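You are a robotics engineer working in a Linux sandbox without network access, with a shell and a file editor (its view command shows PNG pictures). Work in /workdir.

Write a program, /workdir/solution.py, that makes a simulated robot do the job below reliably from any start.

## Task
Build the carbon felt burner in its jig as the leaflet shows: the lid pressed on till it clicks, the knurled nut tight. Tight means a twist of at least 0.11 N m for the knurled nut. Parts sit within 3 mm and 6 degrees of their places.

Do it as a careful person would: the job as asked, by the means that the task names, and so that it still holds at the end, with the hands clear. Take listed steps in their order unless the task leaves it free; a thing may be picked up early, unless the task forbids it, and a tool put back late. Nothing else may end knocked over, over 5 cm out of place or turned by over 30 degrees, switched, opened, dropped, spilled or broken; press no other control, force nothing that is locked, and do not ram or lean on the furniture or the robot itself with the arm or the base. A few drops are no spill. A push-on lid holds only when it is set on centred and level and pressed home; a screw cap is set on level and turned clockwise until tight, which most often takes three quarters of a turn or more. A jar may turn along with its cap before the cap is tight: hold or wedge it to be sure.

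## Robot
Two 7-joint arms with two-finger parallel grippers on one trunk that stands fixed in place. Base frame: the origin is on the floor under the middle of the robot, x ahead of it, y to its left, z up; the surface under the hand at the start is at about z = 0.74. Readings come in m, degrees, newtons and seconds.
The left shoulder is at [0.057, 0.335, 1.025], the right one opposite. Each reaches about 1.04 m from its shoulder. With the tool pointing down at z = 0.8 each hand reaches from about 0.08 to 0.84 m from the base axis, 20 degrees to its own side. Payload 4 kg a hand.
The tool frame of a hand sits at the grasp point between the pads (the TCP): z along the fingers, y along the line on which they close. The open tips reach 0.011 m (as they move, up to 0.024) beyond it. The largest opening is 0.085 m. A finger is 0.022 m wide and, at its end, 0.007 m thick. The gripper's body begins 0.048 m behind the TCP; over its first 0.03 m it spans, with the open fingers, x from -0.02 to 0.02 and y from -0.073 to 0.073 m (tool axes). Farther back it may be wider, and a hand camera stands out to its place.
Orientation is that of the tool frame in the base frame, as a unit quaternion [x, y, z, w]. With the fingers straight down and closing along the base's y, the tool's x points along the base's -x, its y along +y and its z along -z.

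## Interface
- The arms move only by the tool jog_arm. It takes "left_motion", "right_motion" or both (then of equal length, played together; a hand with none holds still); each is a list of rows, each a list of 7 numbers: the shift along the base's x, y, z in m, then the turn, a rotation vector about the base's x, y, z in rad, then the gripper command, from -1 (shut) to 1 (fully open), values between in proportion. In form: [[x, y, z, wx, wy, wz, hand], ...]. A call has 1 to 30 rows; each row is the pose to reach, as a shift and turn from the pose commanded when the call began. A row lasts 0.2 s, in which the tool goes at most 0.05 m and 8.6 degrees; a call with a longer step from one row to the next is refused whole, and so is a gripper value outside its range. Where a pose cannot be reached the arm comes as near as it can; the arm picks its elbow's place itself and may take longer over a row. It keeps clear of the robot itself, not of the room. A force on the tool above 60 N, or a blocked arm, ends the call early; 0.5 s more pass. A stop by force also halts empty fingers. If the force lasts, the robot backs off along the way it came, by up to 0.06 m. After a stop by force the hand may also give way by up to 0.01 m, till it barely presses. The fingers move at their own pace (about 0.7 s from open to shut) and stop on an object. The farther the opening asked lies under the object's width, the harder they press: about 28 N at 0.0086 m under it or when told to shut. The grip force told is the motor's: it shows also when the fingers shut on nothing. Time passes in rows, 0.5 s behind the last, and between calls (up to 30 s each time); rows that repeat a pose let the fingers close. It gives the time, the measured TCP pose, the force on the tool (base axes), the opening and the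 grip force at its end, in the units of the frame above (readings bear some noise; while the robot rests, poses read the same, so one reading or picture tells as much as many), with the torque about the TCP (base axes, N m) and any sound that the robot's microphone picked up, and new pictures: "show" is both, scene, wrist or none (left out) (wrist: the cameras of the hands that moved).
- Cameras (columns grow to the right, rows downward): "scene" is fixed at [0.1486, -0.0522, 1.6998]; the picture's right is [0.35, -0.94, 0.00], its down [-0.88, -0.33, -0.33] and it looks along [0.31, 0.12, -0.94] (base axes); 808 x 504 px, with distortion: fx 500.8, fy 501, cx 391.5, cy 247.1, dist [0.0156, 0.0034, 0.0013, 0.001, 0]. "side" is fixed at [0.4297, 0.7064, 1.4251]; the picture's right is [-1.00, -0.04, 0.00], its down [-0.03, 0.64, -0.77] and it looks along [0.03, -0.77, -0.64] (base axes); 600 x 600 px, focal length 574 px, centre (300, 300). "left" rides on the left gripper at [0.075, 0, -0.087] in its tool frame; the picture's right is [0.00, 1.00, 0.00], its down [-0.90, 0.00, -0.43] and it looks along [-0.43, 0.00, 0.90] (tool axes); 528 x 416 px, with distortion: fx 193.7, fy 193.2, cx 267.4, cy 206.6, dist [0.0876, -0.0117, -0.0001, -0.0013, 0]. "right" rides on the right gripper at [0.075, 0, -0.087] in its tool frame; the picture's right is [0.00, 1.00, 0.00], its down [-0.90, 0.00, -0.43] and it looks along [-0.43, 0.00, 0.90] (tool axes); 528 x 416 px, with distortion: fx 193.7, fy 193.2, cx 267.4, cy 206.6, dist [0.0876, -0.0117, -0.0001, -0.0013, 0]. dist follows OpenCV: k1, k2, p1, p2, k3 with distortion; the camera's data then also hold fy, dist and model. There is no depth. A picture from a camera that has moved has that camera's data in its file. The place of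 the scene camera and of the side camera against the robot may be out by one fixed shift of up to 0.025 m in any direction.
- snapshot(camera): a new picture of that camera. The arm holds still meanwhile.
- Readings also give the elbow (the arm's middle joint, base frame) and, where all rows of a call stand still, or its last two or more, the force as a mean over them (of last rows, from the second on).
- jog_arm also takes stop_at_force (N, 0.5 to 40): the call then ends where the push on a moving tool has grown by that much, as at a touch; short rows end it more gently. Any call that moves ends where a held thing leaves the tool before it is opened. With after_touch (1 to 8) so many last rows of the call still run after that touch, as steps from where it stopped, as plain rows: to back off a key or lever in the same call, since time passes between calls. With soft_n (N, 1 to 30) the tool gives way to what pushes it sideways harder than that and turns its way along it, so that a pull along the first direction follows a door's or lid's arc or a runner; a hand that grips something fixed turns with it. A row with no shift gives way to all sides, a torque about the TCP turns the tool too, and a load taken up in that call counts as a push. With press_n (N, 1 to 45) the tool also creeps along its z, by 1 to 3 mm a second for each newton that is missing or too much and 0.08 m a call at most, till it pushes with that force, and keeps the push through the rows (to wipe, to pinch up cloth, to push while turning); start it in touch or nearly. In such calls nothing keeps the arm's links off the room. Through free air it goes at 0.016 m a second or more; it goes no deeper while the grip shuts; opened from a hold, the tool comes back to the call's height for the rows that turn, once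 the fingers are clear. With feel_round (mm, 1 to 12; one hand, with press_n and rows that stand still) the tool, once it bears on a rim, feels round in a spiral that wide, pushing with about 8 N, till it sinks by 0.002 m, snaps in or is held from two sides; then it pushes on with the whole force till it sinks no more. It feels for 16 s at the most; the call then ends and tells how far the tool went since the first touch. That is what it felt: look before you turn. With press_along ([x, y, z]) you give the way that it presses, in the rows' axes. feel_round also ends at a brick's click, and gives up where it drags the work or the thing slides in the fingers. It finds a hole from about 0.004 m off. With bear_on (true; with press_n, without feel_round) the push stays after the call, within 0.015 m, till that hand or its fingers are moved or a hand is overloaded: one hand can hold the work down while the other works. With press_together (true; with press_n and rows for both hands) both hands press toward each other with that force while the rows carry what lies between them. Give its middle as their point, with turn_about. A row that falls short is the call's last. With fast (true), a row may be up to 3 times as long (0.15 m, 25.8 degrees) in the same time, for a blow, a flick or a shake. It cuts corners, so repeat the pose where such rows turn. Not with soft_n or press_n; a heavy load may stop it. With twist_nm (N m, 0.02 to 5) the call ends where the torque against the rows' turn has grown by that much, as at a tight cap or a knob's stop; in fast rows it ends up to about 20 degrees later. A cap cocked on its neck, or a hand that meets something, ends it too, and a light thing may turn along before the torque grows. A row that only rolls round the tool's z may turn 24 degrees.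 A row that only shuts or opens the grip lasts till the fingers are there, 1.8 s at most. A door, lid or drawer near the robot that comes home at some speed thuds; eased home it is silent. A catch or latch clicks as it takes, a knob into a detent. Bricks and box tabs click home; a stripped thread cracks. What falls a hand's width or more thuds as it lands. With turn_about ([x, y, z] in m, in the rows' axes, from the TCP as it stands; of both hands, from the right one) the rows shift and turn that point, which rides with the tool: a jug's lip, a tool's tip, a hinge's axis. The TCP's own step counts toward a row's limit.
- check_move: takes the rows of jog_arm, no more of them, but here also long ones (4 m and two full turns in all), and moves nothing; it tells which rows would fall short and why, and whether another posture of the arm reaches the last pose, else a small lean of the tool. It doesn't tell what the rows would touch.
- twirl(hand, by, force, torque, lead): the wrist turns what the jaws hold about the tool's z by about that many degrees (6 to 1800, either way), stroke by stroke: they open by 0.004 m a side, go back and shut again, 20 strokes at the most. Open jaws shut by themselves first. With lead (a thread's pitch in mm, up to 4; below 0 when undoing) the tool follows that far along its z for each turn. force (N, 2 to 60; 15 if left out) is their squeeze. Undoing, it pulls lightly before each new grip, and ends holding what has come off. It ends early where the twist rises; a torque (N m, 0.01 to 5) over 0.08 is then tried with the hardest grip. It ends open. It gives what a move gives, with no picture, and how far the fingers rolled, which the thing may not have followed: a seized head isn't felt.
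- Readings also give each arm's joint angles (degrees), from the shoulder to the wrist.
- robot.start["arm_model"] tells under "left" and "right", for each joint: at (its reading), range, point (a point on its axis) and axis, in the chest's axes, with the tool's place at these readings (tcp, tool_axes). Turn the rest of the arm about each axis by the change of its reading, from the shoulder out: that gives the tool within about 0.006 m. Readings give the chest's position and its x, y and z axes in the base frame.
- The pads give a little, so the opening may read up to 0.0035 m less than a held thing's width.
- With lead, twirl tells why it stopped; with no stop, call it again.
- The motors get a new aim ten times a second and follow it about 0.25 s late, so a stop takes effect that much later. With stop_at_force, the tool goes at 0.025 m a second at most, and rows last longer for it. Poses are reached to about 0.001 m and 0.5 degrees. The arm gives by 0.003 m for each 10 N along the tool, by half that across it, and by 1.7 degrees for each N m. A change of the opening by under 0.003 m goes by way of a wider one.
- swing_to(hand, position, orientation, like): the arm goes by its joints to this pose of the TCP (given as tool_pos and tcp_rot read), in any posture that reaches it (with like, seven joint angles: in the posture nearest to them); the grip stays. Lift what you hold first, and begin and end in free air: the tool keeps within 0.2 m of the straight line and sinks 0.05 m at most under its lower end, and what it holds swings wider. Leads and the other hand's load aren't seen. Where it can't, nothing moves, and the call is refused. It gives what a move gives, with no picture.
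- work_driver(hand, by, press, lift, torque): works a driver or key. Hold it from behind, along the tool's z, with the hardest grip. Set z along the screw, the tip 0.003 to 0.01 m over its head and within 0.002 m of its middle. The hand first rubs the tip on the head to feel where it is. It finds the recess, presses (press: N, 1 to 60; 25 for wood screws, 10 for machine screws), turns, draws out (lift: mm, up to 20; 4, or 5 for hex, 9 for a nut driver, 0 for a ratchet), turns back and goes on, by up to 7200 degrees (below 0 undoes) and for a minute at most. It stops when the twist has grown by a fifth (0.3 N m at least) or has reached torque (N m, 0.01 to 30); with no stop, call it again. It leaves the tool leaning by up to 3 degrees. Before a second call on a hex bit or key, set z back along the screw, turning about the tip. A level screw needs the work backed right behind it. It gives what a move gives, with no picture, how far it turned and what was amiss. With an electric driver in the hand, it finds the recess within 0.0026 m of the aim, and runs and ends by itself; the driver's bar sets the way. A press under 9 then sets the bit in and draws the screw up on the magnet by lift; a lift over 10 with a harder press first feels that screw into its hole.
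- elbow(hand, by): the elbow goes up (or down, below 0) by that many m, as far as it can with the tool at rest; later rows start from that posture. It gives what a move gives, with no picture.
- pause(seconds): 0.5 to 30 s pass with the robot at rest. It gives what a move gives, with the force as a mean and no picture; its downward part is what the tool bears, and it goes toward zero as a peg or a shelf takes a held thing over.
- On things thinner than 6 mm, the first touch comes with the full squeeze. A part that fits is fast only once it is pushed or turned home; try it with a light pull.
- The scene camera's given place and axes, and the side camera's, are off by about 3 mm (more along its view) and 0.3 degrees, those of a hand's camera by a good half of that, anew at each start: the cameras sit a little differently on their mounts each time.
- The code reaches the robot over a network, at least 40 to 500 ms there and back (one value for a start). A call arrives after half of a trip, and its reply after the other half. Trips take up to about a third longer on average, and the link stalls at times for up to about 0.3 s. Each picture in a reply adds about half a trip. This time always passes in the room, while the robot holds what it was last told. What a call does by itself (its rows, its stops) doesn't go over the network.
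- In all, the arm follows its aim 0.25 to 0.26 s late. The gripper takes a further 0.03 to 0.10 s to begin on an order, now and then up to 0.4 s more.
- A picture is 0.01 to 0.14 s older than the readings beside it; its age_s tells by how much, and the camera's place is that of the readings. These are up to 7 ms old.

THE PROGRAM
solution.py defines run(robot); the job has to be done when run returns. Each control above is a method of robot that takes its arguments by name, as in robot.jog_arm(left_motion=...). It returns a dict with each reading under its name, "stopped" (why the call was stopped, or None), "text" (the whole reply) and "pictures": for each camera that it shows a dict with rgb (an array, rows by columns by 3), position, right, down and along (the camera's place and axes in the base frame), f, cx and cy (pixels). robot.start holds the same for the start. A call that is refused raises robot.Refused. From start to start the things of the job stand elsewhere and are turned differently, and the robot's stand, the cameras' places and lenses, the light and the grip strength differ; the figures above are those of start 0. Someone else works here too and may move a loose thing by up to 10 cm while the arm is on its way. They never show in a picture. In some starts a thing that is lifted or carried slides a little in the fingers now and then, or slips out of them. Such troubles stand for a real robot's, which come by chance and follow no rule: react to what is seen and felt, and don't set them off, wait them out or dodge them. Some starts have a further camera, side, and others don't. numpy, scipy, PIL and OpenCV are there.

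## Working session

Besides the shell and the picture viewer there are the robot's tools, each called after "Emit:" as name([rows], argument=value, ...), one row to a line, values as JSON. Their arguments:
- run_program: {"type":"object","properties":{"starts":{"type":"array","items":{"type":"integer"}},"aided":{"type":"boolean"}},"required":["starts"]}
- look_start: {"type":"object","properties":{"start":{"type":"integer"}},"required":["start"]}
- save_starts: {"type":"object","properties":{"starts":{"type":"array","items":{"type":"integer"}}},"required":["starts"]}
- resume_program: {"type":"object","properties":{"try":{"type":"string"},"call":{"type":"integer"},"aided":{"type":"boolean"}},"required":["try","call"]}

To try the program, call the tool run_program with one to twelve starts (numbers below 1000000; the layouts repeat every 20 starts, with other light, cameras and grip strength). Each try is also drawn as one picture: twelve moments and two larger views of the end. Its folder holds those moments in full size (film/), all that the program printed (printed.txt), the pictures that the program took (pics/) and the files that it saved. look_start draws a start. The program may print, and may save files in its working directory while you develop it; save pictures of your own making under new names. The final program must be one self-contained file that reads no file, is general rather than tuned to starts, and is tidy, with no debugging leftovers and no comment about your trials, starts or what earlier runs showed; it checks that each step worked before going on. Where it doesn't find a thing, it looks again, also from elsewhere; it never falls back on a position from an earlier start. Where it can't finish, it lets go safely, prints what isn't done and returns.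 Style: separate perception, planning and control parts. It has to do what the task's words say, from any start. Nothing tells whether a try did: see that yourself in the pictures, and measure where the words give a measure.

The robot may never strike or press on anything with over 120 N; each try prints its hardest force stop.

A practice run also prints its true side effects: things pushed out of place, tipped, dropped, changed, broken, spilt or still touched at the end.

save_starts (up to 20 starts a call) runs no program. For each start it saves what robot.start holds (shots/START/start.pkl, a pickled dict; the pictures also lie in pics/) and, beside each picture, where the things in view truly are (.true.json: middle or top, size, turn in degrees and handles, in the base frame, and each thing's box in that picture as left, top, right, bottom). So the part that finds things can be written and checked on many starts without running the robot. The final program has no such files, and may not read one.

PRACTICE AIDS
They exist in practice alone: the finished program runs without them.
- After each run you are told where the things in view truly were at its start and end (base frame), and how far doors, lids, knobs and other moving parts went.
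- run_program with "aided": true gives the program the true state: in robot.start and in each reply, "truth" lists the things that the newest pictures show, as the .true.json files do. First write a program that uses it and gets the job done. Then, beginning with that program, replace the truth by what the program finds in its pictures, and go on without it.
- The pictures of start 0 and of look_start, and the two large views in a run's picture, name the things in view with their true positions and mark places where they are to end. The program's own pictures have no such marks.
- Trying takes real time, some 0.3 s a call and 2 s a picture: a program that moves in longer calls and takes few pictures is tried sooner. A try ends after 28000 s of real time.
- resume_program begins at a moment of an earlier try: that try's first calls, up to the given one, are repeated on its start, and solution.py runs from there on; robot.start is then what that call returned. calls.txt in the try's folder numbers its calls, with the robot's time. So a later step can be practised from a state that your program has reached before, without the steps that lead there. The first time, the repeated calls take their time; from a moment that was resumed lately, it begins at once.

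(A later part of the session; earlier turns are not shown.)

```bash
        bench = self.bench
        local = bench.on_board(points) - TABLE_TOP * UP
        peg = bench.board + turn(UP, bench.yaw) @ PEG_ON_BOARD + BOARD_TOP * UP
        cylinders = [(Pose(peg), 0.003, 0.03), (Pose(bench.tin + BOARD_TOP * UP), 0.003, 2 * (STUD_TOP - BOARD_TOP))]
        cylinders += [(seated_pose(part, bench.tin), part.radius, part.height) for part in [TIN] + self.built]
        cylinders += [(seen.pose, part.radius, part.height) for part, seen in self.loose.items() if part is not but]
        gaps = [points[..., 2] - TABLE_TOP, bench.leaflet_gap(points) - 0.004,
                box_gap(local, np.r_[BOARD_HALF, BOARD_TOP - TABLE_TOP]),
                box_gap(local - bench.on_board(bench.tin), (JIG_HALF, JIG_HALF, JIG_TOP - TABLE_TOP))]
        low, high = points.reshape(-1, 3).min(0), points.reshape(-1, 3).max(0)
        gaps += [cylinder_gap(points, *cylinder) for cylinder in cylinders
                 if box_gap(cylinder[0].centre - (low + high) / 2, (high - low) / 2) < 0.09]
        return np.min(gaps, 0)

    def hand_gap(self, position, rotation, width, but=None):
        """The gap round the hand; its bulk is to keep 6 mm more than its finger tips."""
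        return min(self.gap(position + finger_tips(width) @ rotation.T, but).min(),
                   self.gap(position + hand_points(width) @ rotation.T, but).min() - 0.006)


@dataclass
class Grasp:
    position: np.ndarray
    rotation: np.ndarray
    width: float            # of the part between the pads
    held: Pose              # the part in the tool's frame
    cost: float

    @property
    def opening(self):
        return round(min(self.width + SPARE_OPENING, 0.084), 4)

    @property
    def approach(self):
        """Where the fingers start their last stretch, clear of the part."""
        return self.position - 0.04 * self.rotation[:, 2]


def yaw_of(rotation):
    """The tool's turn about the vertical, from the pose in which the fingers close along y."""
    return np.degrees(np.arctan2(-rotation[0, 1], rotation[1, 1]))


def wrist_strain(rotation, side):
    """0 for a turn that comes easily to this hand, 1 at the end of its range."""
    yaw = (SIDES[side] * yaw_of(rotation) + 120) % 360 - 120
    return max(-yaw / 75, (yaw - 45) / 150, 0) + abs(yaw) / 2000


def hands_for(place):
    return sorted(SIDES, key=lambda side: -SIDES[side] * place[1])


def pad_contact(part, held, width):
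    """The length along which the pads touch a part that is held across its flank."""
    _, _, bottom, top = part.solid[0]
    line = held.centre + np.outer(np.linspace(bottom, top, 40) / 1000 - part.height / 2, held.axis)
    inside = (abs(line[:, 0]) < 0.0105) & (line[:, 2] < finger_reach(width) - 0.0005)
    return inside.mean() * (top - bottom) / 1000


def grasps_for(part, pose, room, slants):
    """Grasps across the part's flank, the fingers at one of the slants to its axis; the roomiest first."""
    width, frame = 2 * part.radius, frame_about(pose.axis)
    reach, opening = finger_reach(width), round(min(width + SPARE_OPENING, 0.084), 4)
    start = np.degrees(np.arctan2(frame[1, 1], frame[0, 1]))
    grasps = []
    for spin, slant in itertools.product(start + np.arange(0, 360, 10), slants):
        closing = heading(spin) @ frame
        along = turn(closing, slant) @ -pose.axis
        if angle_between(along, -UP) > 58:
            continue
        rotation = np.stack([np.cross(closing, along), closing, along], 1)
        if slant == 0:
            spots = [(0, part.grip - part.height / 2 + k) for k in ((0,) if pose.tilt < 1 else (0, -0.0015, -0.003))]
        else:
            spots = itertools.product(np.arange(-0.012, 0.0121, 0.003), np.arange(-0.009, 0.0091, 0.0015))
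        helds = [Pose(np.array([across, 0, reach - depth]), pose.axis @ rotation) for across, depth in spots]
        contacts = np.array([pad_contact(part, held, width) for held in helds])
        positions = np.array([pose.centre - rotation @ held.centre for held in helds])
        tips = np.vstack([finger_tips(opening), finger_tips(width)]) @ rotation.T
        gaps = room.gap(positions[:, None] + tips, part).min(1)
        for held, position, contact, gap in zip(helds, positions, contacts, gaps):
            if gap > 0.001 and contact > 0.003:
                cost = 2 * ramp(gap, 0.003, 0.001) + 0.5 * ramp(gap, 0.015, 0.003) + 3 * ramp(contact, 0.008, 0.003)
                grasps.append(Grasp(position, rotation, width, held, cost + angle_between(along, -UP) / 60))
    return sorted(grasps, key=lambda grasp: grasp.cost)


def is_clear(grasp, part, room):
    """Whether the hand can come down to the grasp and rise from it."""
    stations = [(grasp.position, grasp.width), (grasp.position, grasp.opening), (grasp.approach, grasp.opening),
                ((grasp.position + grasp.approach) / 2, grasp.opening), (grasp.position + 0.02 * UP, grasp.width)]
    return all(room.hand_gap(position, grasp.rotation, width, part) > 0.001 for position, width in stations)


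def free_spots(part, room, side):
    """Places on the board where the part can stand with room round it, the best first."""
    bench = room.bench
    local = box_corners(np.arange(-0.085, 0.086, 0.017), np.arange(-0.165, 0.166, 0.015), [0])
    spots = bench.board + local @ turn(UP, bench.yaw).T
    around = spots[:, None] + np.vstack([RING[::2] * part.radius, np.zeros(3)]) + (BOARD_TOP + 0.012) * UP
    others = [seen for other, seen in room.loose.items() if other is not part]
    gaps = [np.linalg.norm((spots - seen.pose.centre)[:, :2], axis=1) - seen.part.radius for seen in others]
    gaps += [box_gap(local - bench.on_board(bench.tin), (JIG_HALF, JIG_HALF, 1)),
             np.linalg.norm(local - PEG_ON_BOARD, axis=1), bench.leaflet_gap(around).min(1)]
    room_round = np.min(gaps, 0) - part.radius
    easy = np.linalg.norm(spots[:, :2] - [0.47, SIDES[side] * 0.12], axis=1)
    order = np.argsort(10 * ramp(room_round, 0.05, 0.015) + 10 * easy)
    return spots[order][room_round[order] > 0.015] + BOARD_TOP * UP


def standing_rotation(part, held):
    """The tool's rotation at yaw 0 that stands the held part on its lower face, or None."""
    axis = -held.axis if part.reversible and held.axis[2] > 0 else held.axis
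    pitch = np.degrees(np.arctan2(axis[0], -axis[2]))
    return tool_rotation(0, pitch) if abs(pitch) < 58 else None


def set_downs(part, grasp, rotation, room, side):
    """Tool poses, turned from the rotation about the vertical only, that set the held part on a free spot."""
    lowest = hull_points(part, grasp.held.carried_by(np.zeros(3), rotation))[:, 2].min()
    for spot in free_spots(part, room, side)[:30:3]:
        for yaw in (0, 45, 90, 135, -45, 180):
            turned = turn(UP, SIDES[side] * yaw) @ rotation
            position = spot - (turned @ grasp.held.centre) * [1, 1, 0] - lowest * UP
            if is_clear(replace(grasp, position=position, rotation=turned), part, room):
                yield position, turned


def tip_clearance(part, grasp, rotation):
    """How far the finger tips stay above the ground when the held part is set down in this rotation."""
    lowest = hull_points(part, grasp.held.carried_by(np.zeros(3), rotation))[:, 2].min()
    return (finger_tips(grasp.width) @ rotation[2]).min() - lowest


def viewpoint(place, offset, yaw, height, room):
    """A pose of the open hand near the place, as low as the things round it allow."""
    position, rotation = place * [1, 1, 0] + [offset[0], offset[1], height], tool_rotation(yaw)
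    while room.hand_gap(position, rotation, 0.085) < 0.018 and position[2] < 1.05:
        position = position + 0.005 * UP
    return position, rotation
EOF
cat > src/i_hand.py <<'EOF'
# ======================================================================================
# Control: one hand
# ======================================================================================

FULL_OPENING = 0.085
HOME_POSTURE = [-50, 25, -70, 90, 25, 85, 140]


class Trouble(Exception):
    """A step did not work."""


class Hand:
    """One arm. Rows count from the commanded pose, which is kept here; readings scatter round it."""

    def __init__(self, robot, side):
        self.robot, self.side, self.sign = robot, side, SIDES[side]
        self.camera = Camera()
        self.opening, self.parked = FULL_OPENING, False
        self.offsets = []
        self._read(robot.start)
        self._lose_aim()

    def _read(self, reply):
        self.reply = reply
        self.position = np.array(reply[f"{self.side}_tool_pos"], float)
        self.rotation = Rotation.from_quat(reply[f"{self.side}_tcp_rot"]).as_matrix()
        self.force = np.array(reply[f"{self.side}_contact_force"], float)
        self.torque = np.array(reply[f"{self.side}_torque"], float)
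        self.width = reply[f"{self.side}_width"]

    def _lose_aim(self):
        """After the arm has moved by itself, the reading is the best guess of the commanded pose."""
        self.aim, self.aim_rotation, self.aim_readings = self.position.copy(), self.rotation.copy(), 1

    def _mend_aim(self):
        self.aim_readings = min(self.aim_readings + 1, 30)
        error = self.position - self.aim
        twist = Rotation.from_matrix(self.rotation @ self.aim_rotation.T).as_rotvec()
        if np.linalg.norm(error) > 0.008 or np.linalg.norm(twist) > 0.05:
            self._lose_aim()
        elif np.linalg.norm(self.force) < 2.5:
            self.aim = self.aim + error / self.aim_readings
            self.aim_rotation = Rotation.from_rotvec(twist / self.aim_readings).as_matrix() @ self.aim_rotation

    def _row(self, position, rotation, share=1.0):
        twist = Rotation.from_matrix(rotation @ self.aim_rotation.T).as_rotvec()
        grip = np.clip(2 * self.opening / FULL_OPENING - 1, -1, 1)
        return [float(value) for value in np.r_[share * (position - self.aim), share * twist, grip]]

    def jog(self, rows, **options):
        self.parked = False
        self._read(self.robot.jog_arm(**{f"{self.side}_motion": rows}, **options))

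    def still(self, count=1):
        return [self._row(self.aim, self.aim_rotation)] * count

    def move(self, position, rotation=None, pace=0.04, rest=0, **options):
        """Goes straight to the pose, pace metres a row. False if it was stopped or fell short."""
        position = np.array(position, float)
        rotation = self.aim_rotation if rotation is None else rotation
        for _ in range(40):
            whole = np.array(self._row(position, rotation))
            count = int(max(np.linalg.norm(whole[:3]) / pace, np.linalg.norm(whole[3:6]) / np.radians(8))) + 1
            now = min(count, 30 - rest)
            rows = [self._row(position, rotation, (k + 1) / count) for k in range(now)]
            self.jog(rows + rows[-1:] * rest * (now == count), **options)
            shift = np.array(rows[-1][:3])
            if self.reply["stopped"]:
                if "stop_at_force" in options and np.linalg.norm(whole[3:6]) < 0.01:
                    self.aim = self.aim + unit(shift) * (unit(shift) @ (self.position - self.aim))
                else:
                    self._lose_aim()
                return False
            self.aim = self.aim + shift
            self.aim_rotation = Rotation.from_rotvec(rows[-1][3:6]).as_matrix() @ self.aim_rotation
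            if now == count:
                break
        if rest or np.linalg.norm(self.position - self.aim) > 0.02:
            self._mend_aim()
        return np.linalg.norm(self.position - position) < 0.012

    def route(self, position, rotation):
        """The poses on the way there: up, across above everything, and down."""
        level = max(TRAVEL_HEIGHT, min(position[2], self.aim[2]))
        start = np.r_[self.aim[:2], max(level, self.aim[2])]
        end = np.r_[position[:2], max(level, position[2])]
        poses = [(start, self.aim_rotation), (end, rotation), (position, rotation)]
        if Rotation.from_matrix(rotation @ self.aim_rotation.T).magnitude() > np.radians(110):
            poses.insert(1, ((start + end) / 2, tool_rotation(60 * self.sign)))
        return poses

    def travel(self, position, rotation, pace=0.04, rest=0):
        poses = self.route(np.array(position, float), rotation)
        wanted = [pose for pose, before in zip(poses, [(self.aim, self.aim_rotation)] + poses)
                  if np.linalg.norm(pose[0] - before[0]) > 0.002 or not np.allclose(pose[1], before[1], atol=0.01)]
        for pose in wanted[:-1]:
            self.move(*pose, pace)
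        return self.move(position, rotation, pace, rest)

    def can_reach(self, poses):
        rows = [self._row(*pose) for pose in poses]
        try:
            return "every row is in reach" in self.robot.check_move(**{f"{self.side}_motion": rows})["text"]
        except self.robot.Refused:
            return False

    def grip(self, opening):
        self.opening = opening
        self.jog(self.still())

    def press(self, force, rows=5, **options):
        self.jog(self.still(rows), press_n=force, **options)
        self._lose_aim()

    def twirl(self, **options):
        self._read(self.robot.twirl(hand=self.side, **options))
        self.opening = self.width
        self._lose_aim()

    def look(self):
        picture = self.robot.snapshot(camera=self.side)["pictures"][self.side]
        view = View(picture, self.camera, self.width)
        self.offsets.append(self.position - view.tool_position + self.camera.offset)
        return view

    def look_from(self, position, rotation):
        self.opening = FULL_OPENING
        self.travel(position, rotation, rest=2)
        return self.look()

    def park(self):
        """Out of the other hand's way, in a posture that leaves the wrist room to turn."""
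        if self.parked:
            return
        position, rotation = np.array([0.40, 0.38 * self.sign, 1.10]), tool_rotation(20 * self.sign)
        if self.aim[2] < 0.97:
            self.move(np.r_[self.aim[:2], max(self.aim[2], TRAVEL_HEIGHT)])
            self.move([np.clip(self.aim[0], 0.36, 0.45), self.aim[1], 0.98])
        try:
            self._read(self.robot.swing_to(hand=self.side, position=position.tolist(), like=HOME_POSTURE,
                                           orientation=Rotation.from_matrix(rotation).as_quat().tolist()))
            self.aim, self.aim_rotation, self.aim_readings = position, rotation, 30
            self._mend_aim()
        except self.robot.Refused:
            self.move(position, rotation)
        self.parked = True
EOF
cat > src/j_job.py <<'EOF'
# ======================================================================================
# Control: the job
# ======================================================================================

GOOD_SCORE = 0.75
CLOSE_VIEWS = (((0.02, 0.05), 0), ((0.02, -0.05), 0))
FURTHER_VIEWS = (((-0.035, 0.0), 0), ((0.075, 0.0), 0), ((0.05, 0.0), 75))


def note(*words):  #DBG
    print(*[np.round(w, 4) if isinstance(w, (float, np.floating, np.ndarray)) else w for w in words])  #DBG


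class Job:
    def __init__(self, robot):
        self.hands = {side: Hand(robot, side) for side in SIDES}
        self.room = None

    @property
    def bench(self):
        return self.room.bench

    def take(self, side):
        """This hand, with the other one out of the way."""
        for other in self.hands.values():
            if other.side != side:
                other.park()
        return self.hands[side]

    # ---------------------------------------------------------------- getting to know the bench

    def get_ready(self):
        views = []
        for side in SIDES:
            self.hands[side].park()
        for side in SIDES:
            hand = self.take(side)
            own = self.find_board(hand)
            own += self.calibrate(hand)
            own += self.survey_views(hand)
            learn_colours(hand.camera, own, self.bench)
            views += own
        refine_board(self.bench, views)
        self.bench.leaflet = find_leaflet(views)
        self.bench.tin = measure_tin(self.bench, self.burner_views(hand))
        self.room.loose = find_parts(PARTS, views, self.bench, self.near_board)
        note("tin", self.bench.tin, "board", self.bench.board, self.bench.yaw, "leaflet", self.bench.leaflet)  #DBG
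        for s in self.room.loose.values():  #DBG
            note("  survey", s.part.name, s.pose.centre, int(s.pose.tilt), round(s.score, 2))  #DBG

    def find_board(self, hand):
        views = []
        for x, y in ((0.42, 0.10), (0.50, 0.0), (0.42, 0.25)):
            views.append(hand.look_from([x, y * hand.sign, 1.05], tool_rotation()))
            bench = self.bench if self.room else find_bench(views)
            if bench:
                self.room = self.room or Room(bench)
                return views
        raise Trouble("the board with the tin was not found")

    def calibrate(self, hand):
        """Turns the hand about its camera over the jig."""
        views = []
        for yaw, pitch in ((0, 25), (0, -18), (60, 0), (120, 20), (120, -18)):
            rotation = tool_rotation(yaw * hand.sign, pitch)
            hand.move(self.bench.tin + 0.945 * UP - rotation @ CAMERA_IN_TOOL, rotation, rest=2)
            views.append(hand.look())
        hand.camera.offset = np.median(hand.offsets, 0)
        hand.camera.mount = calibrate_mount(views, self.bench)
        note(hand.side, "offset", hand.camera.offset * 1e3, "mount", hand.camera.mount[:3] * 1e3)  #DBG
        return views

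    def survey_views(self, hand):
        return [hand.look_from(self.bench.tin + [x, y * hand.sign, 0.92], tool_rotation())
                for x, y in ((-0.10, 0.06), (-0.10, 0.22), (0.04, 0.22), (0.04, 0.06))]

    def burner_views(self, hand):
        height = max([0.835] + [part.seat + part.height + 0.04 for part in self.room.built])
        return [hand.look_from(self.bench.tin + [0.02, y * hand.sign, height], tool_rotation()) for y in (-0.055, 0.055)]

    def near_board(self, place):
        return (abs(self.bench.on_board(place)[:2]) < BOARD_HALF + [0.2, 0.25]).all()

    # ---------------------------------------------------------------- finding a part

    def close_look(self, part, place):
        """A sighting of the part from near by, or None if it is not at the place."""
        hand = self.take(hands_for(place)[0])
        views, best = [], None
        for spots in (CLOSE_VIEWS, FURTHER_VIEWS):
            views += [hand.look_from(*viewpoint(place, (x, y * hand.sign), yaw * hand.sign, 0.815, self.room))
                      for (x, y), yaw in spots]
            best = search_part(part, place, views, self.bench, 0.012)
            note("  close", part.name, *((best.pose.centre, best.pose.axis, round(best.score, 2)) if best else ()))  #DBG
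            if best is None or best.score < 0.5 or (best.score > 1.0 and best.pose.tilt < 0.1):
                break
            place = best.pose.centre
        if best is None or best.score < GOOD_SCORE:
            return None
        rivals = [search_part(other, best.pose.centre, views, self.bench, 0.006) for other in PARTS
                  if best.score < 1.1 and other is not part and other not in self.room.built
                  and other.material == part.material]
        return None if any(rival and rival.score > best.score + 0.1 for rival in rivals) else best

    def search(self, part, place):
        """Looks the table over: round the place where the part last was, or else all of it."""
        if place is None:
            views = [view for side in SIDES for view in self.survey_views(self.take(side))]
        else:
            hand = self.take(hands_for(place)[0])
            views = [hand.look_from(*viewpoint(place, offset, 0, 0.92, self.room))
                     for offset in ((-0.01, 0.06), (0.06, 0.0), (-0.01, -0.06))]
        wanted = [other for other in PARTS if other not in self.room.built]
        found = find_parts(wanted, views, self.bench, self.near_board)
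        for other, seen in found.items():
            note("  search", other.name, seen.pose.centre, int(seen.pose.tilt), round(seen.score, 2))  #DBG
            if other is part or other not in self.room.loose or seen.score > 1.05:
                self.room.loose[other] = seen

    def locate(self, part):
        last = self.room.loose[part].pose.centre if part in self.room.loose else None
        for attempt in range(4):
            if part not in self.room.loose:
                self.search(part, last if attempt < 2 else None)
            if part in self.room.loose:
                seen = self.close_look(part, self.room.loose[part].pose.centre)
                if seen:
                    self.room.loose[part] = seen
                    return seen.pose
                del self.room.loose[part]
        raise Trouble(f"the {part.name} was not found")

    # ---------------------------------------------------------------- picking up

    def choose(self, part, pose, slants, ending):
        """The best hand and grasp for which ending(grasp, side) gives poses that the arm reaches too."""
        grasps = grasps_for(part, pose, self.room, slants)
        for side in hands_for(pose.centre):
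            hand, asked = self.hands[side], 0
            for grasp in sorted(grasps, key=lambda grasp: grasp.cost + wrist_strain(grasp.rotation, side))[:600]:
                if wrist_strain(grasp.rotation, side) > 1.1 or not is_clear(grasp, part, self.room):
                    continue
                way_in = hand.route(grasp.approach, grasp.rotation) + [(grasp.position, grasp.rotation)]
                lifted = np.r_[grasp.position[:2], TRAVEL_HEIGHT]
                for end in itertools.islice(ending(grasp, side), 4):
                    self.take(side)
                    asked += 1
                    above = np.r_[end[0][:2], TRAVEL_HEIGHT]
                    between = ((lifted + above) / 2, tool_rotation(60 * hand.sign))
                    if hand.can_reach(way_in + [(lifted, grasp.rotation), between, (above, end[1]), end]):
                        note("  grasp", side, "yaw", int(yaw_of(grasp.rotation)), "tilt", int(angle_between(grasp.rotation[:, 2], -UP)), "cost", round(grasp.cost, 2), "held", grasp.held.centre, grasp.held.axis, "asked", asked)  #DBG
                        return hand, grasp, end
                if asked > 40:
                    break
        return None

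    def pick(self, hand, part, grasp):
        """Takes the part; gives its pose in the hand, or None if the fingers did not get it."""
        hand.opening = grasp.opening
        hand.travel(grasp.approach, grasp.rotation, rest=1)
        if hand.move(grasp.position, pace=0.004, rest=1, stop_at_force=4):
            hand.grip(grasp.width - 0.009)
            hand.jog(hand.still(2))
            note("  closed", hand.width, hand.force, hand.reply[hand.side + "_grasp_force"])  #DBG
            if -0.004 < hand.width - grasp.width < 0.002:
                return self.room.loose[part].pose.seen_from(hand.position, hand.rotation)
            hand.grip(grasp.opening)
        note("  pick failed", hand.position, grasp.position, hand.force)  #DBG
        hand.move(grasp.approach, pace=0.01)
        return None

    def holds(self, hand, grasp):
        return abs(hand.width - grasp.width) < 0.004

    def set_down(self, hand, grasp, position, rotation):
        """Lowers the held part till it touches, and lets go."""
        hand.travel(position + 0.03 * UP, rotation, pace=0.025)
        if hand.move(position + 0.005 * UP, pace=0.004, stop_at_force=3):
            hand.move(position - 0.006 * UP, pace=0.001, stop_at_force=2.5)
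        note("  set down at", (hand.position - position) * 1e3, hand.force)  #DBG
        place = grasp.held.carried_by(hand.position, hand.rotation)
        hand.grip(grasp.opening)
        hand.move(hand.aim - 0.04 * hand.aim_rotation[:, 2], pace=0.008)
        return place

    def stand_up(self, part, pose):
        """Puts a part that leans, lies or is hard to get at on a free spot of the board, upright if it can."""
        def upright(grasp, side):
            rotation = standing_rotation(part, grasp.held)
            if rotation is not None and tip_clearance(part, grasp, rotation) > 0.0012:
                yield from set_downs(part, grasp, rotation, self.room, side)

        def as_it_lies(grasp, side):
            yield from set_downs(part, grasp, turn(UP, -yaw_of(grasp.rotation)) @ grasp.rotation, self.room, side)

        slants = [sign * slant for slant in (15, 30, 37, 45, 53) for sign in (-1, 1)]
        plan = (self.choose(part, pose, [0], upright) or self.choose(part, pose, slants, upright)
                or self.choose(part, pose, (-90, -75, -60, 60, 75, 90), as_it_lies))
        if plan is None:
            raise Trouble(f"there is no way to take hold of the {part.name}")
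        hand, grasp, end = plan
        if self.pick(hand, part, grasp):
            hand.move(hand.aim + 0.02 * UP, pace=0.006)
            place = self.set_down(hand, grasp, *end)
            self.room.loose[part] = Sighting(part, place, 0.0)

    def fetch(self, part):
        """Ends with the part upright in a hand above the burner; gives the hand and the part's pose in it."""
        def over_burner(grasp, side):
            yield seated_pose(part, self.bench.tin).centre - TOOL_DOWN @ grasp.held.centre, TOOL_DOWN

        for _ in range(8):
            pose = self.locate(part)
            plan = pose.tilt < 0.1 and self.choose(part, pose, [0], over_burner)
            if not plan:
                self.stand_up(part, pose)
                continue
            hand, grasp, _ = plan
            held = self.pick(hand, part, grasp)
            if held is None:
                continue
            held = Pose(held.centre * [1, 0, 1], -UP)
            first = measure_in_hand(part, held, hand.look(), 0.0001)
            hand.move(hand.aim + 0.02 * UP, pace=0.006)
            hand.travel(self.bench.tin + [0.03, 0, TRAVEL_HEIGHT], TOOL_DOWN, pace=0.025, rest=2)
            if not self.holds(hand, grasp):
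                note("  LOST", hand.width)  #DBG
                continue
            second = measure_in_hand(part, first.pose, hand.look(), 0.0001)
            note("  in hand", held.centre * 1e3, first.pose.centre * 1e3, round(first.score, 2), second.pose.centre * 1e3, round(second.score, 2), hand.width)  #DBG
            return hand, second.pose
        raise Trouble(f"the {part.name} could not be picked up")

    # ---------------------------------------------------------------- building

    def put_on(self, hand, part, held, target):
        """Lowers the held part onto the burner; gives the height at which its lower face stops."""
        def tool_at(height):
            return target * [1, 1, 0] + (height + part.height / 2) * UP - TOOL_DOWN @ held.centre

        def height():
            return hand.position[2] - tool_at(0)[2]

        goal = {LID: 0.7655, NUT: 0.806}.get(part, part.seat)
        hand.move(tool_at(STUD_TOP + 0.008), TOOL_DOWN, pace=0.01, rest=1)
        if hand.move(tool_at(part.entry + 0.002), pace=0.004, stop_at_force=4):
            note("  entry", (hand.position - tool_at(part.entry + 0.002)) * 1e3)  #DBG
            for _ in range(4):
                hand.move(tool_at(goal - 0.004), pace=0.0015, stop_at_force=4)
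                note("  down", (hand.position - tool_at(goal)) * 1e3, hand.force, hand.reply["stopped"] is not None)  #DBG
                if height() < goal + 0.0012:
                    break
                hand.press(8, feel_round=3)
                note("  felt", (hand.position - tool_at(goal)) * 1e3, hand.force, [l for l in hand.reply["text"].splitlines() if not l.startswith(("left_", "right_", "chest", "left j", "right j"))])  #DBG
                if height() < goal + 0.0012:
                    break
        return height()

    def let_go(self, hand, part):
        hand.grip(2 * part.radius + 0.010)
        hand.move(np.r_[hand.aim[:2], 0.84 + 0.015 * (part.seat > 0.78)], pace=0.012)

    def press_lid(self, hand):
        """Presses with both finger tips on the lid's top."""
        hand.grip(2 * LID.radius + 0.010)
        hand.move(np.r_[hand.aim[:2], 0.82], pace=0.012)
        hand.grip(0.042)
        top = self.bench.tin + (LID.seat + LID.height + finger_reach(0.042)) * UP
        hand.move(top + 0.009 * UP, TOOL_DOWN, pace=0.006)
        hand.move(top, pace=0.0015, stop_at_force=3)
        for force in (22, 32, 42):
            hand.press(force, rows=8)
            note("  lid", force, (hand.position - top) * 1e3, hand.force, "snap" in hand.reply["text"])  #DBG
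            if "snap" in hand.reply["text"]:
                break
        hand.move(np.r_[hand.aim[:2], 0.84], pace=0.012)

    def screw_nut(self, hand):
        hand.press(4, rows=4)
        for _ in range(6):
            hand.twirl(by=1800, force=20, torque=NUT_TWIST, lead=NUT_PITCH_MM)
            note("  twirl", hand.position, [l for l in hand.reply["text"].splitlines() if not l.startswith(("left_", "right_", "chest"))])  #DBG
            if "torque asked" in hand.reply["text"]:
                break
        self.let_go(hand, NUT)
        hand.park()

    def build_in(self, part, target):
        hand, held = self.fetch(part)
        self.put_on(hand, part, held, target)
        if part is LID:
            self.press_lid(hand)
        elif part is NUT:
            self.screw_nut(hand)
        else:
            self.let_go(hand, part)
        del self.room.loose[part]
        self.room.built.append(part)
        views = self.burner_views(hand)
        if part.seat < LID.seat:
            self.bench.tin = measure_tin(self.bench, views, self.room.built)
        seen = measure_in_burner(part, self.bench, views)
        note("  SEATED", part.name, (seen.pose.centre - seated_pose(part, self.bench.tin).centre) * 1e3, round(seen.pose.tilt, 1), round(seen.score, 2), "tin", self.bench.tin, "t", hand.reply["time"])  #DBG
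        if part is LID:
            self.bench.tin = seen.pose.centre * [1, 1, 0]
        return seen.pose.centre if part in (TUBE, FELT, WALL) else self.bench.tin

    def build(self):
        self.get_ready()
        target = self.bench.tin
        for part in PARTS:
            target = self.build_in(part, target)
        for hand in self.hands.values():
            hand.park()


def run(robot):
    Job(robot).build()
EOF
cat > mk.py <<'EOF'
"""mk.py [final]: builds solution.py (with a recorder unless final)"""
import glob,sys,re
src='\n\n'.join(open(f).read() for f in sorted(glob.glob('/workdir/src/*.py'))).rstrip()+'\n'
if len(sys.argv)>1 and sys.argv[1]=='final':
    src=''.join(l for l in src.splitlines(True) if not l.rstrip().endswith('#DBG')); src=re.sub(r'\n{4,}','\n\n\n',src)
else:
    src+=open('/workdir/recorder.py').read()
    if len(sys.argv)>1: src+=open(sys.argv[1]).read()
open('/workdir/solution.py','w').write(src)
EOF
cat > recorder.py <<'EOF'


import pickle as _pk, io as _io, sys as _sys, traceback as _tb, time as _tm
np.set_printoptions(suppress=True, linewidth=200)
class _Rec:
    def __init__(s, r): s._r = r; s.log = []; s.start = r.start; s.Refused = r.Refused
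    def __getattr__(s, n):
        f = getattr(s._r, n)
        def g(**k):
            try: r = f(**k)
            except s.Refused as e: print('REFUSED', n, e); raise
            s.log.append((n, k, dict(r))); return r
        return g
_run = run
def run(robot):
    global note
    rec = _Rec(robot); out = _sys.stdout; _sys.stdout = buf = _io.StringIO(); _n = note; t0 = _tm.process_time()
    note = lambda *w: _n('%3d' % len(rec.log), *w)
    try: _run(rec)
    except Exception: print(_tb.format_exc())
    finally:
        _sys.stdout = out; open('notes.txt', 'w').write(buf.getvalue()); _pk.dump(rec.log, open('calls.pkl', 'wb'))
        print('cpu', int(_tm.process_time() - t0), buf.getvalue().strip().splitlines()[-1][:200])
EOF
python3 mk.py && python3 -c "import solution"
```

```text
(no output)
```

Emit:
run_program(starts=[18], aided=true)

```text
start 18: the program ran to its end; ended at 685 s after 377 calls; force stops 0; side effects: none; picture: runs/011_start18/film.png
truly, at the start (base frame, m): brass core tube middle [0.501, 0.006, 0.768], turned 18.0 degrees; carbon felt coil middle [0.467, 0.3, 0.752], turned 148.0 degrees; drilled inner wall middle [0.378, 0.177, 0.764], turned -86.0 degrees; white wick ring middle [0.292, 0.189, 0.763], turned -166.0 degrees; gauze cover middle [0.271, 0.068, 0.756], turned -145.0 degrees; brass flame spreader middle [0.393, -0.037, 0.757], turned -156.0 degrees; brown burner lid middle [0.453, -0.137, 0.762], turned 121.0 degrees; knurled nut middle [0.57, 0.129, 0.746], turned 177.0 degrees; burner tin middle [0.425, 0.05, 0.78], turned -90.0 degrees; felt burner leaflet middle [0.742, -0.014, 0.873], turned -90.0 degrees; felt burner project board middle [0.395, 0.05, 0.752], turned -90.0 degrees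; red lead middle [0.534, 0.51, 0.743]; red plug middle [0.652, 0.48, 0.746], turned -90.0 degrees; red plug middle [0.652, 0.54, 0.746], turned -90.0 degrees; yellow match box middle [0.845, -0.325, 0.748], turned -75.0 degrees
truly, at the end (base frame, m): brass core tube middle [0.426, 0.05, 0.772], turned 22.0 degrees; carbon felt coil middle [0.426, 0.051, 0.768], turned 146.0 degrees; drilled inner wall middle [0.426, 0.051, 0.768], turned -85.0 degrees; white wick ring middle [0.426, 0.051, 0.767], turned -168.0 degrees; gauze cover middle [0.426, 0.05, 0.787], turned -145.0 degrees; brass flame spreader middle [0.426, 0.05, 0.796], turned -156.0 degrees; brown burner lid middle [0.425, 0.05, 0.771], turned 121.0 degrees; knurled nut middle [0.425, 0.05, 0.807], turned 160.0 degrees; red lead middle [0.534, 0.51, 0.743]; red plug middle [0.652, 0.48, 0.746], turned -90.0 degrees
cpu 49 374   SEATED knurled nut [ 0.0668  0.0509 -1.077 ] 3.4 1.28 tin [0.425  0.0501 0.    ] t 679.0
```

```bash
cd /workdir; cat runs/011_start18/notes.txt | cut -c1-330
```

```text
 14 left offset [-0.5906 -0.5342 -0.3598] mount [ 1.7673  0.4779 -3.1773]
 38 right offset [ 0.765   0.5605 -1.091 ] mount [-1.0588  0.2831 -3.0758]
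 54 tin [0.4247 0.05   0.    ] board [0.3942 0.0491 0.    ] -0.0288 leaflet (array([ 0.643, -0.015,  0.74 ]), array([1., 0., 0.]))
 54   survey brown burner lid [ 0.4528 -0.1372  0.7615] 0 1.45
 54   survey white wick ring [0.2916 0.1892 0.7619] 0 1.36
 54   survey carbon felt coil [0.4664 0.2999 0.7511] 0 1.36
 54   survey brass flame spreader [ 0.3931 -0.0367  0.7565] 0 1.32
 54   survey brass core tube [0.5003 0.0064 0.7677] 0 1.36
 54   survey gauze cover [0.2712 0.0681 0.7564] 0 1.2
 54   survey drilled inner wall [0.3779 0.1767 0.7637] 0 1.2
 54   survey knurled nut [0.5687 0.1287 0.7459] 0 1.15
 64   close brass core tube [0.5007 0.0061 0.7666] [-0.  0.  1.] 1.39
 65   grasp left yaw 0 tilt 0 cost 0.0 held [0.     0.     0.0284] [-0.  0. -1.] asked 1
 71   closed 0.0129 [1.  0.5 2.5] 31.7
 76   in hand [ 1.4587  0.     30.1589] [ 1.3632 -0.0584 30.1615] 1.22 [ 1.3313 -0.0313 30.1639] 1.26 0.0129
 78   entry [0.2999 0.2124 0.2861]
 80   down [-0.0001  0.5124 -1.1139] [0.5 0.3 0. ] True
 90   SEATED brass core tube [ 1.096   0.5473 -1.3731] 3.3 0.85 tin [0.4247 0.0503 0.    ] t 143.9
 98   close carbon felt coil [0.4669 0.3    0.7511] [-0. -0.  1.] 1.42
 99   grasp left yaw 50 tilt 0 cost 0.05 held [0.     0.     0.0268] [ 0.  0. -1.] asked 1
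105   closed 0.022 [-0.1 -0.5  0.7] 0.2
106   pick failed [0.4672 0.2995 0.7785] [0.4669 0.3    0.7778] [-0.1  0.5 -0.2]
115   close carbon felt coil [0.4646 0.2898 0.761 ] [-0.0368 -0.7755  0.6302] 0.13
122   search brass flame spreader [ 0.3924 -0.0351  0.757 ] 0 1.4
122   search carbon felt coil [0.5335 0.3301 0.7516] 0 1.36
122   search knurled nut [0.5683 0.1305 0.7457] 0 1.0
122   search white wick ring [0.3851 0.0873 0.7913] 65 0.59
122   search gauze cover [0.7225 0.415  0.7612] 89 0.59
129   close carbon felt coil [0.5342 0.3304 0.751 ] [-0. -0.  1.] 1.43
130   grasp left yaw 0 tilt 0 cost 0.04 held [0.     0.     0.0268] [-0.  0. -1.] asked 1
136   closed 0.0307 [-0.4 -0.4 -1.1] 35.1
141   in hand [-0.4558 -0.     26.1766] [-0.8815 -0.0786 26.1807] 1.35 [-0.8138 -0.1823 26.1877] 1.35 0.0307
143   entry [ 0.8503  0.8042 -0.0877]
144   down [-0.0497  0.2042 28.5123] [ 0.4 -0.6 -0.1] True
145   felt [ 0.1503  0.9042 -0.8877] [-0.2 -0.5  0.1] ['time: 220.2', 'the left tool went since the first touch: [-0.0004, 0.0017, -0.0295]', 'stopped in row 5 (left hand): it sank and bears again, or is held from two sides; the commanded pose is now the measured one']
155   SEATED carbon felt coil [2.7533 1.8409 0.7071] 9.3 0.82 tin [0.4247 0.0502 0.    ] t 229.1
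163   close drilled inner wall [0.3779 0.177  0.7633] [0. 0. 1.] 1.26
164   grasp left yaw 0 tilt 0 cost 0.03 held [0.     0.     0.0263] [ 0.  0. -1.] asked 1
170   closed 0.0362 [ 0.4  0.2 -1.3] 35.5
175   in hand [ 0.5588 -0.     26.8304] [ 0.1925  0.0277 26.8319] 1.15 [ 0.6136 -0.0844 26.8319] 1.07 0.0362
177   entry [-0.6778  0.7106 -0.3319]
178   down [ 0.1222 -0.8894 22.2681] [-1.   0.7 -0.5] True
179   felt [ 0.0222 -2.3894 -0.9319] [-0.1  1.   1.3] ['time: 259.6', 'the left tool went since the first touch: [-0.0008, -0.0017, -0.0223]', 'stopped in row 5 (left hand): it sank and bears again, or is held from two sides; the commanded pose is now the measured one']
189   SEATED drilled inner wall [ 2.3304 -0.7379 -1.0681] 0.6 1.04 tin [0.425  0.0502 0.    ] t 268.5
197   close white wick ring [0.2918 0.189  0.7617] [0. 0. 1.] 1.38
198   grasp left yaw 0 tilt 0 cost 0.28 held [0.     0.     0.0241] [ 0.  0. -1.] asked 1
204   closed 0.0496 [ 0.5 -0.2 -0.2] 35.8
209   in hand [-0.5135  0.     24.7349] [-0.9406 -0.1    24.7372] 1.09 [-0.8467 -0.1407 24.7353] 1.11 0.0496
211   entry [-0.225  -0.4379  1.1647]
212   down [0.175  0.6621 9.0647] [-0.5 -0.4  0.5] True
213   felt [-1.025  -0.1379 -1.3353] [ 1.1  0.4 -0.9] ['time: 303.3', 'the left tool went since the first touch: [-0.0011, -0.0007, -0.0102]', 'stopped in row 5 (left hand): it sank and bears again, or is held from two sides; the commanded pose is now the measured one']
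223   SEATED white wick ring [ 0.7019 -0.4045 -1.2477] 0.4 1.42 tin [0.4249 0.0501 0.    ] t 312.4
233   close brown burner lid [ 0.4531 -0.137   0.7616] [ 0. -0.  1.] 1.45
234   grasp right yaw 0 tilt 0 cost 0.25 held [0.     0.     0.0186] [ 0.  0. -1.] asked 1
240   closed 0.0602 [-0.3 -1.2  2.9] 35.2
245   in hand [-0.3427  0.     19.2884] [-0.7583  0.2915 19.2787] 1.39 [-0.5671  0.2916 19.2675] 1.39 0.0602
247   entry [-0.039   0.8411 -0.7675]
248   down [ 0.061  -0.5589 -4.1675] [-0.1 -0.1  1.3] False
254   lid 22 [-0.0062  1.6494 -1.091 ] [-2.7 -2.8 20.6] True
263   SEATED brown burner lid [ 0.0767  0.0079 -1.1641] 0.7 1.32 tin [0.4249 0.0501 0.    ] t 362.9
273   close gauze cover [0.2707 0.068  0.7555] [0. 0. 1.] 1.14
274   grasp left yaw 0 tilt 0 cost 3.04 held [0.     0.     0.0209] [-0.  0. -1.] asked 1
280   closed 0.0423 [-0.8  0.3 -0.2] 35.5
285   in hand [ 0.6587  0.     21.2734] [ 0.1704  0.0284 21.2716] 0.76 [ 0.3467  0.0644 21.2619] 0.77 0.0423
287   entry [ 0.6704 -0.0941  0.2381]
288   down [ 0.7704 -0.0941 -0.6619] [-0.1  0.4  0.2] True
298   SEATED gauze cover [ 0.6293 -0.0254 -0.801 ] 0.7 0.87 tin [0.425  0.0501 0.    ] t 407.4
308   close brass flame spreader [ 0.3928 -0.0371  0.756 ] [ 0. -0.  1.] 1.41
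309   grasp right yaw 0 tilt 0 cost 2.06 held [0.    0.    0.023] [ 0.  0. -1.] asked 1
315   closed 0.0277 [-0.1 -0.2  1.1] 29.2
320   in hand [ 0.3614 -0.     23.7125] [ 0.0974  0.2819 23.7125] 1.34 [ 0.4096  0.3137 23.7176] 1.3 0.0277
322   entry [-0.7925  0.2552  0.8824]
323   down [ 0.1075  0.7552 -0.7176] [-0.1  0.2  0.4] True
333   SEATED brass flame spreader [ 0.1005  0.479  -1.8376] 1.2 1.29 tin [0.425  0.0501 0.    ] t 451.3
343   close knurled nut [0.5691 0.1293 0.745 ] [0. 0. 1.] 1.25
344   grasp left yaw 0 tilt 0 cost 1.51 held [0.     0.     0.0215] [ 0.  0. -1.] asked 1
350   closed 0.0194 [0.1 0.1 0.8] 29.6
355   in hand [ 0.5556 -0.     22.3179] [ 0.1145  0.0333 22.3139] 1.06 [ 0.1766  0.0034 22.3132] 1.12 0.0194
357   entry [-0.0595  0.0449 -0.4132]
358   down [ 0.2405  0.3449 -1.0132] [-0.5 -0.1  0.9] True
360   twirl [0.4255 0.0505 0.8323] ['time: 556.3', 'fingers rolled: 970.0', 'strokes: 6']
361   twirl [0.426 0.05  0.834] ['time: 626.0', 'fingers rolled: 900.0', 'strokes: 6']
362   twirl [0.4251 0.0499 0.8343] ['time: 663.3', 'fingers rolled: 296.0', 'strokes: 4', 'stopped: the twist at the wrist rose to the torque asked for']
374   SEATED knurled nut [ 0.0668  0.0509 -1.077 ] 3.4 1.28 tin [0.425  0.0501 0.    ] t 679.0
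```

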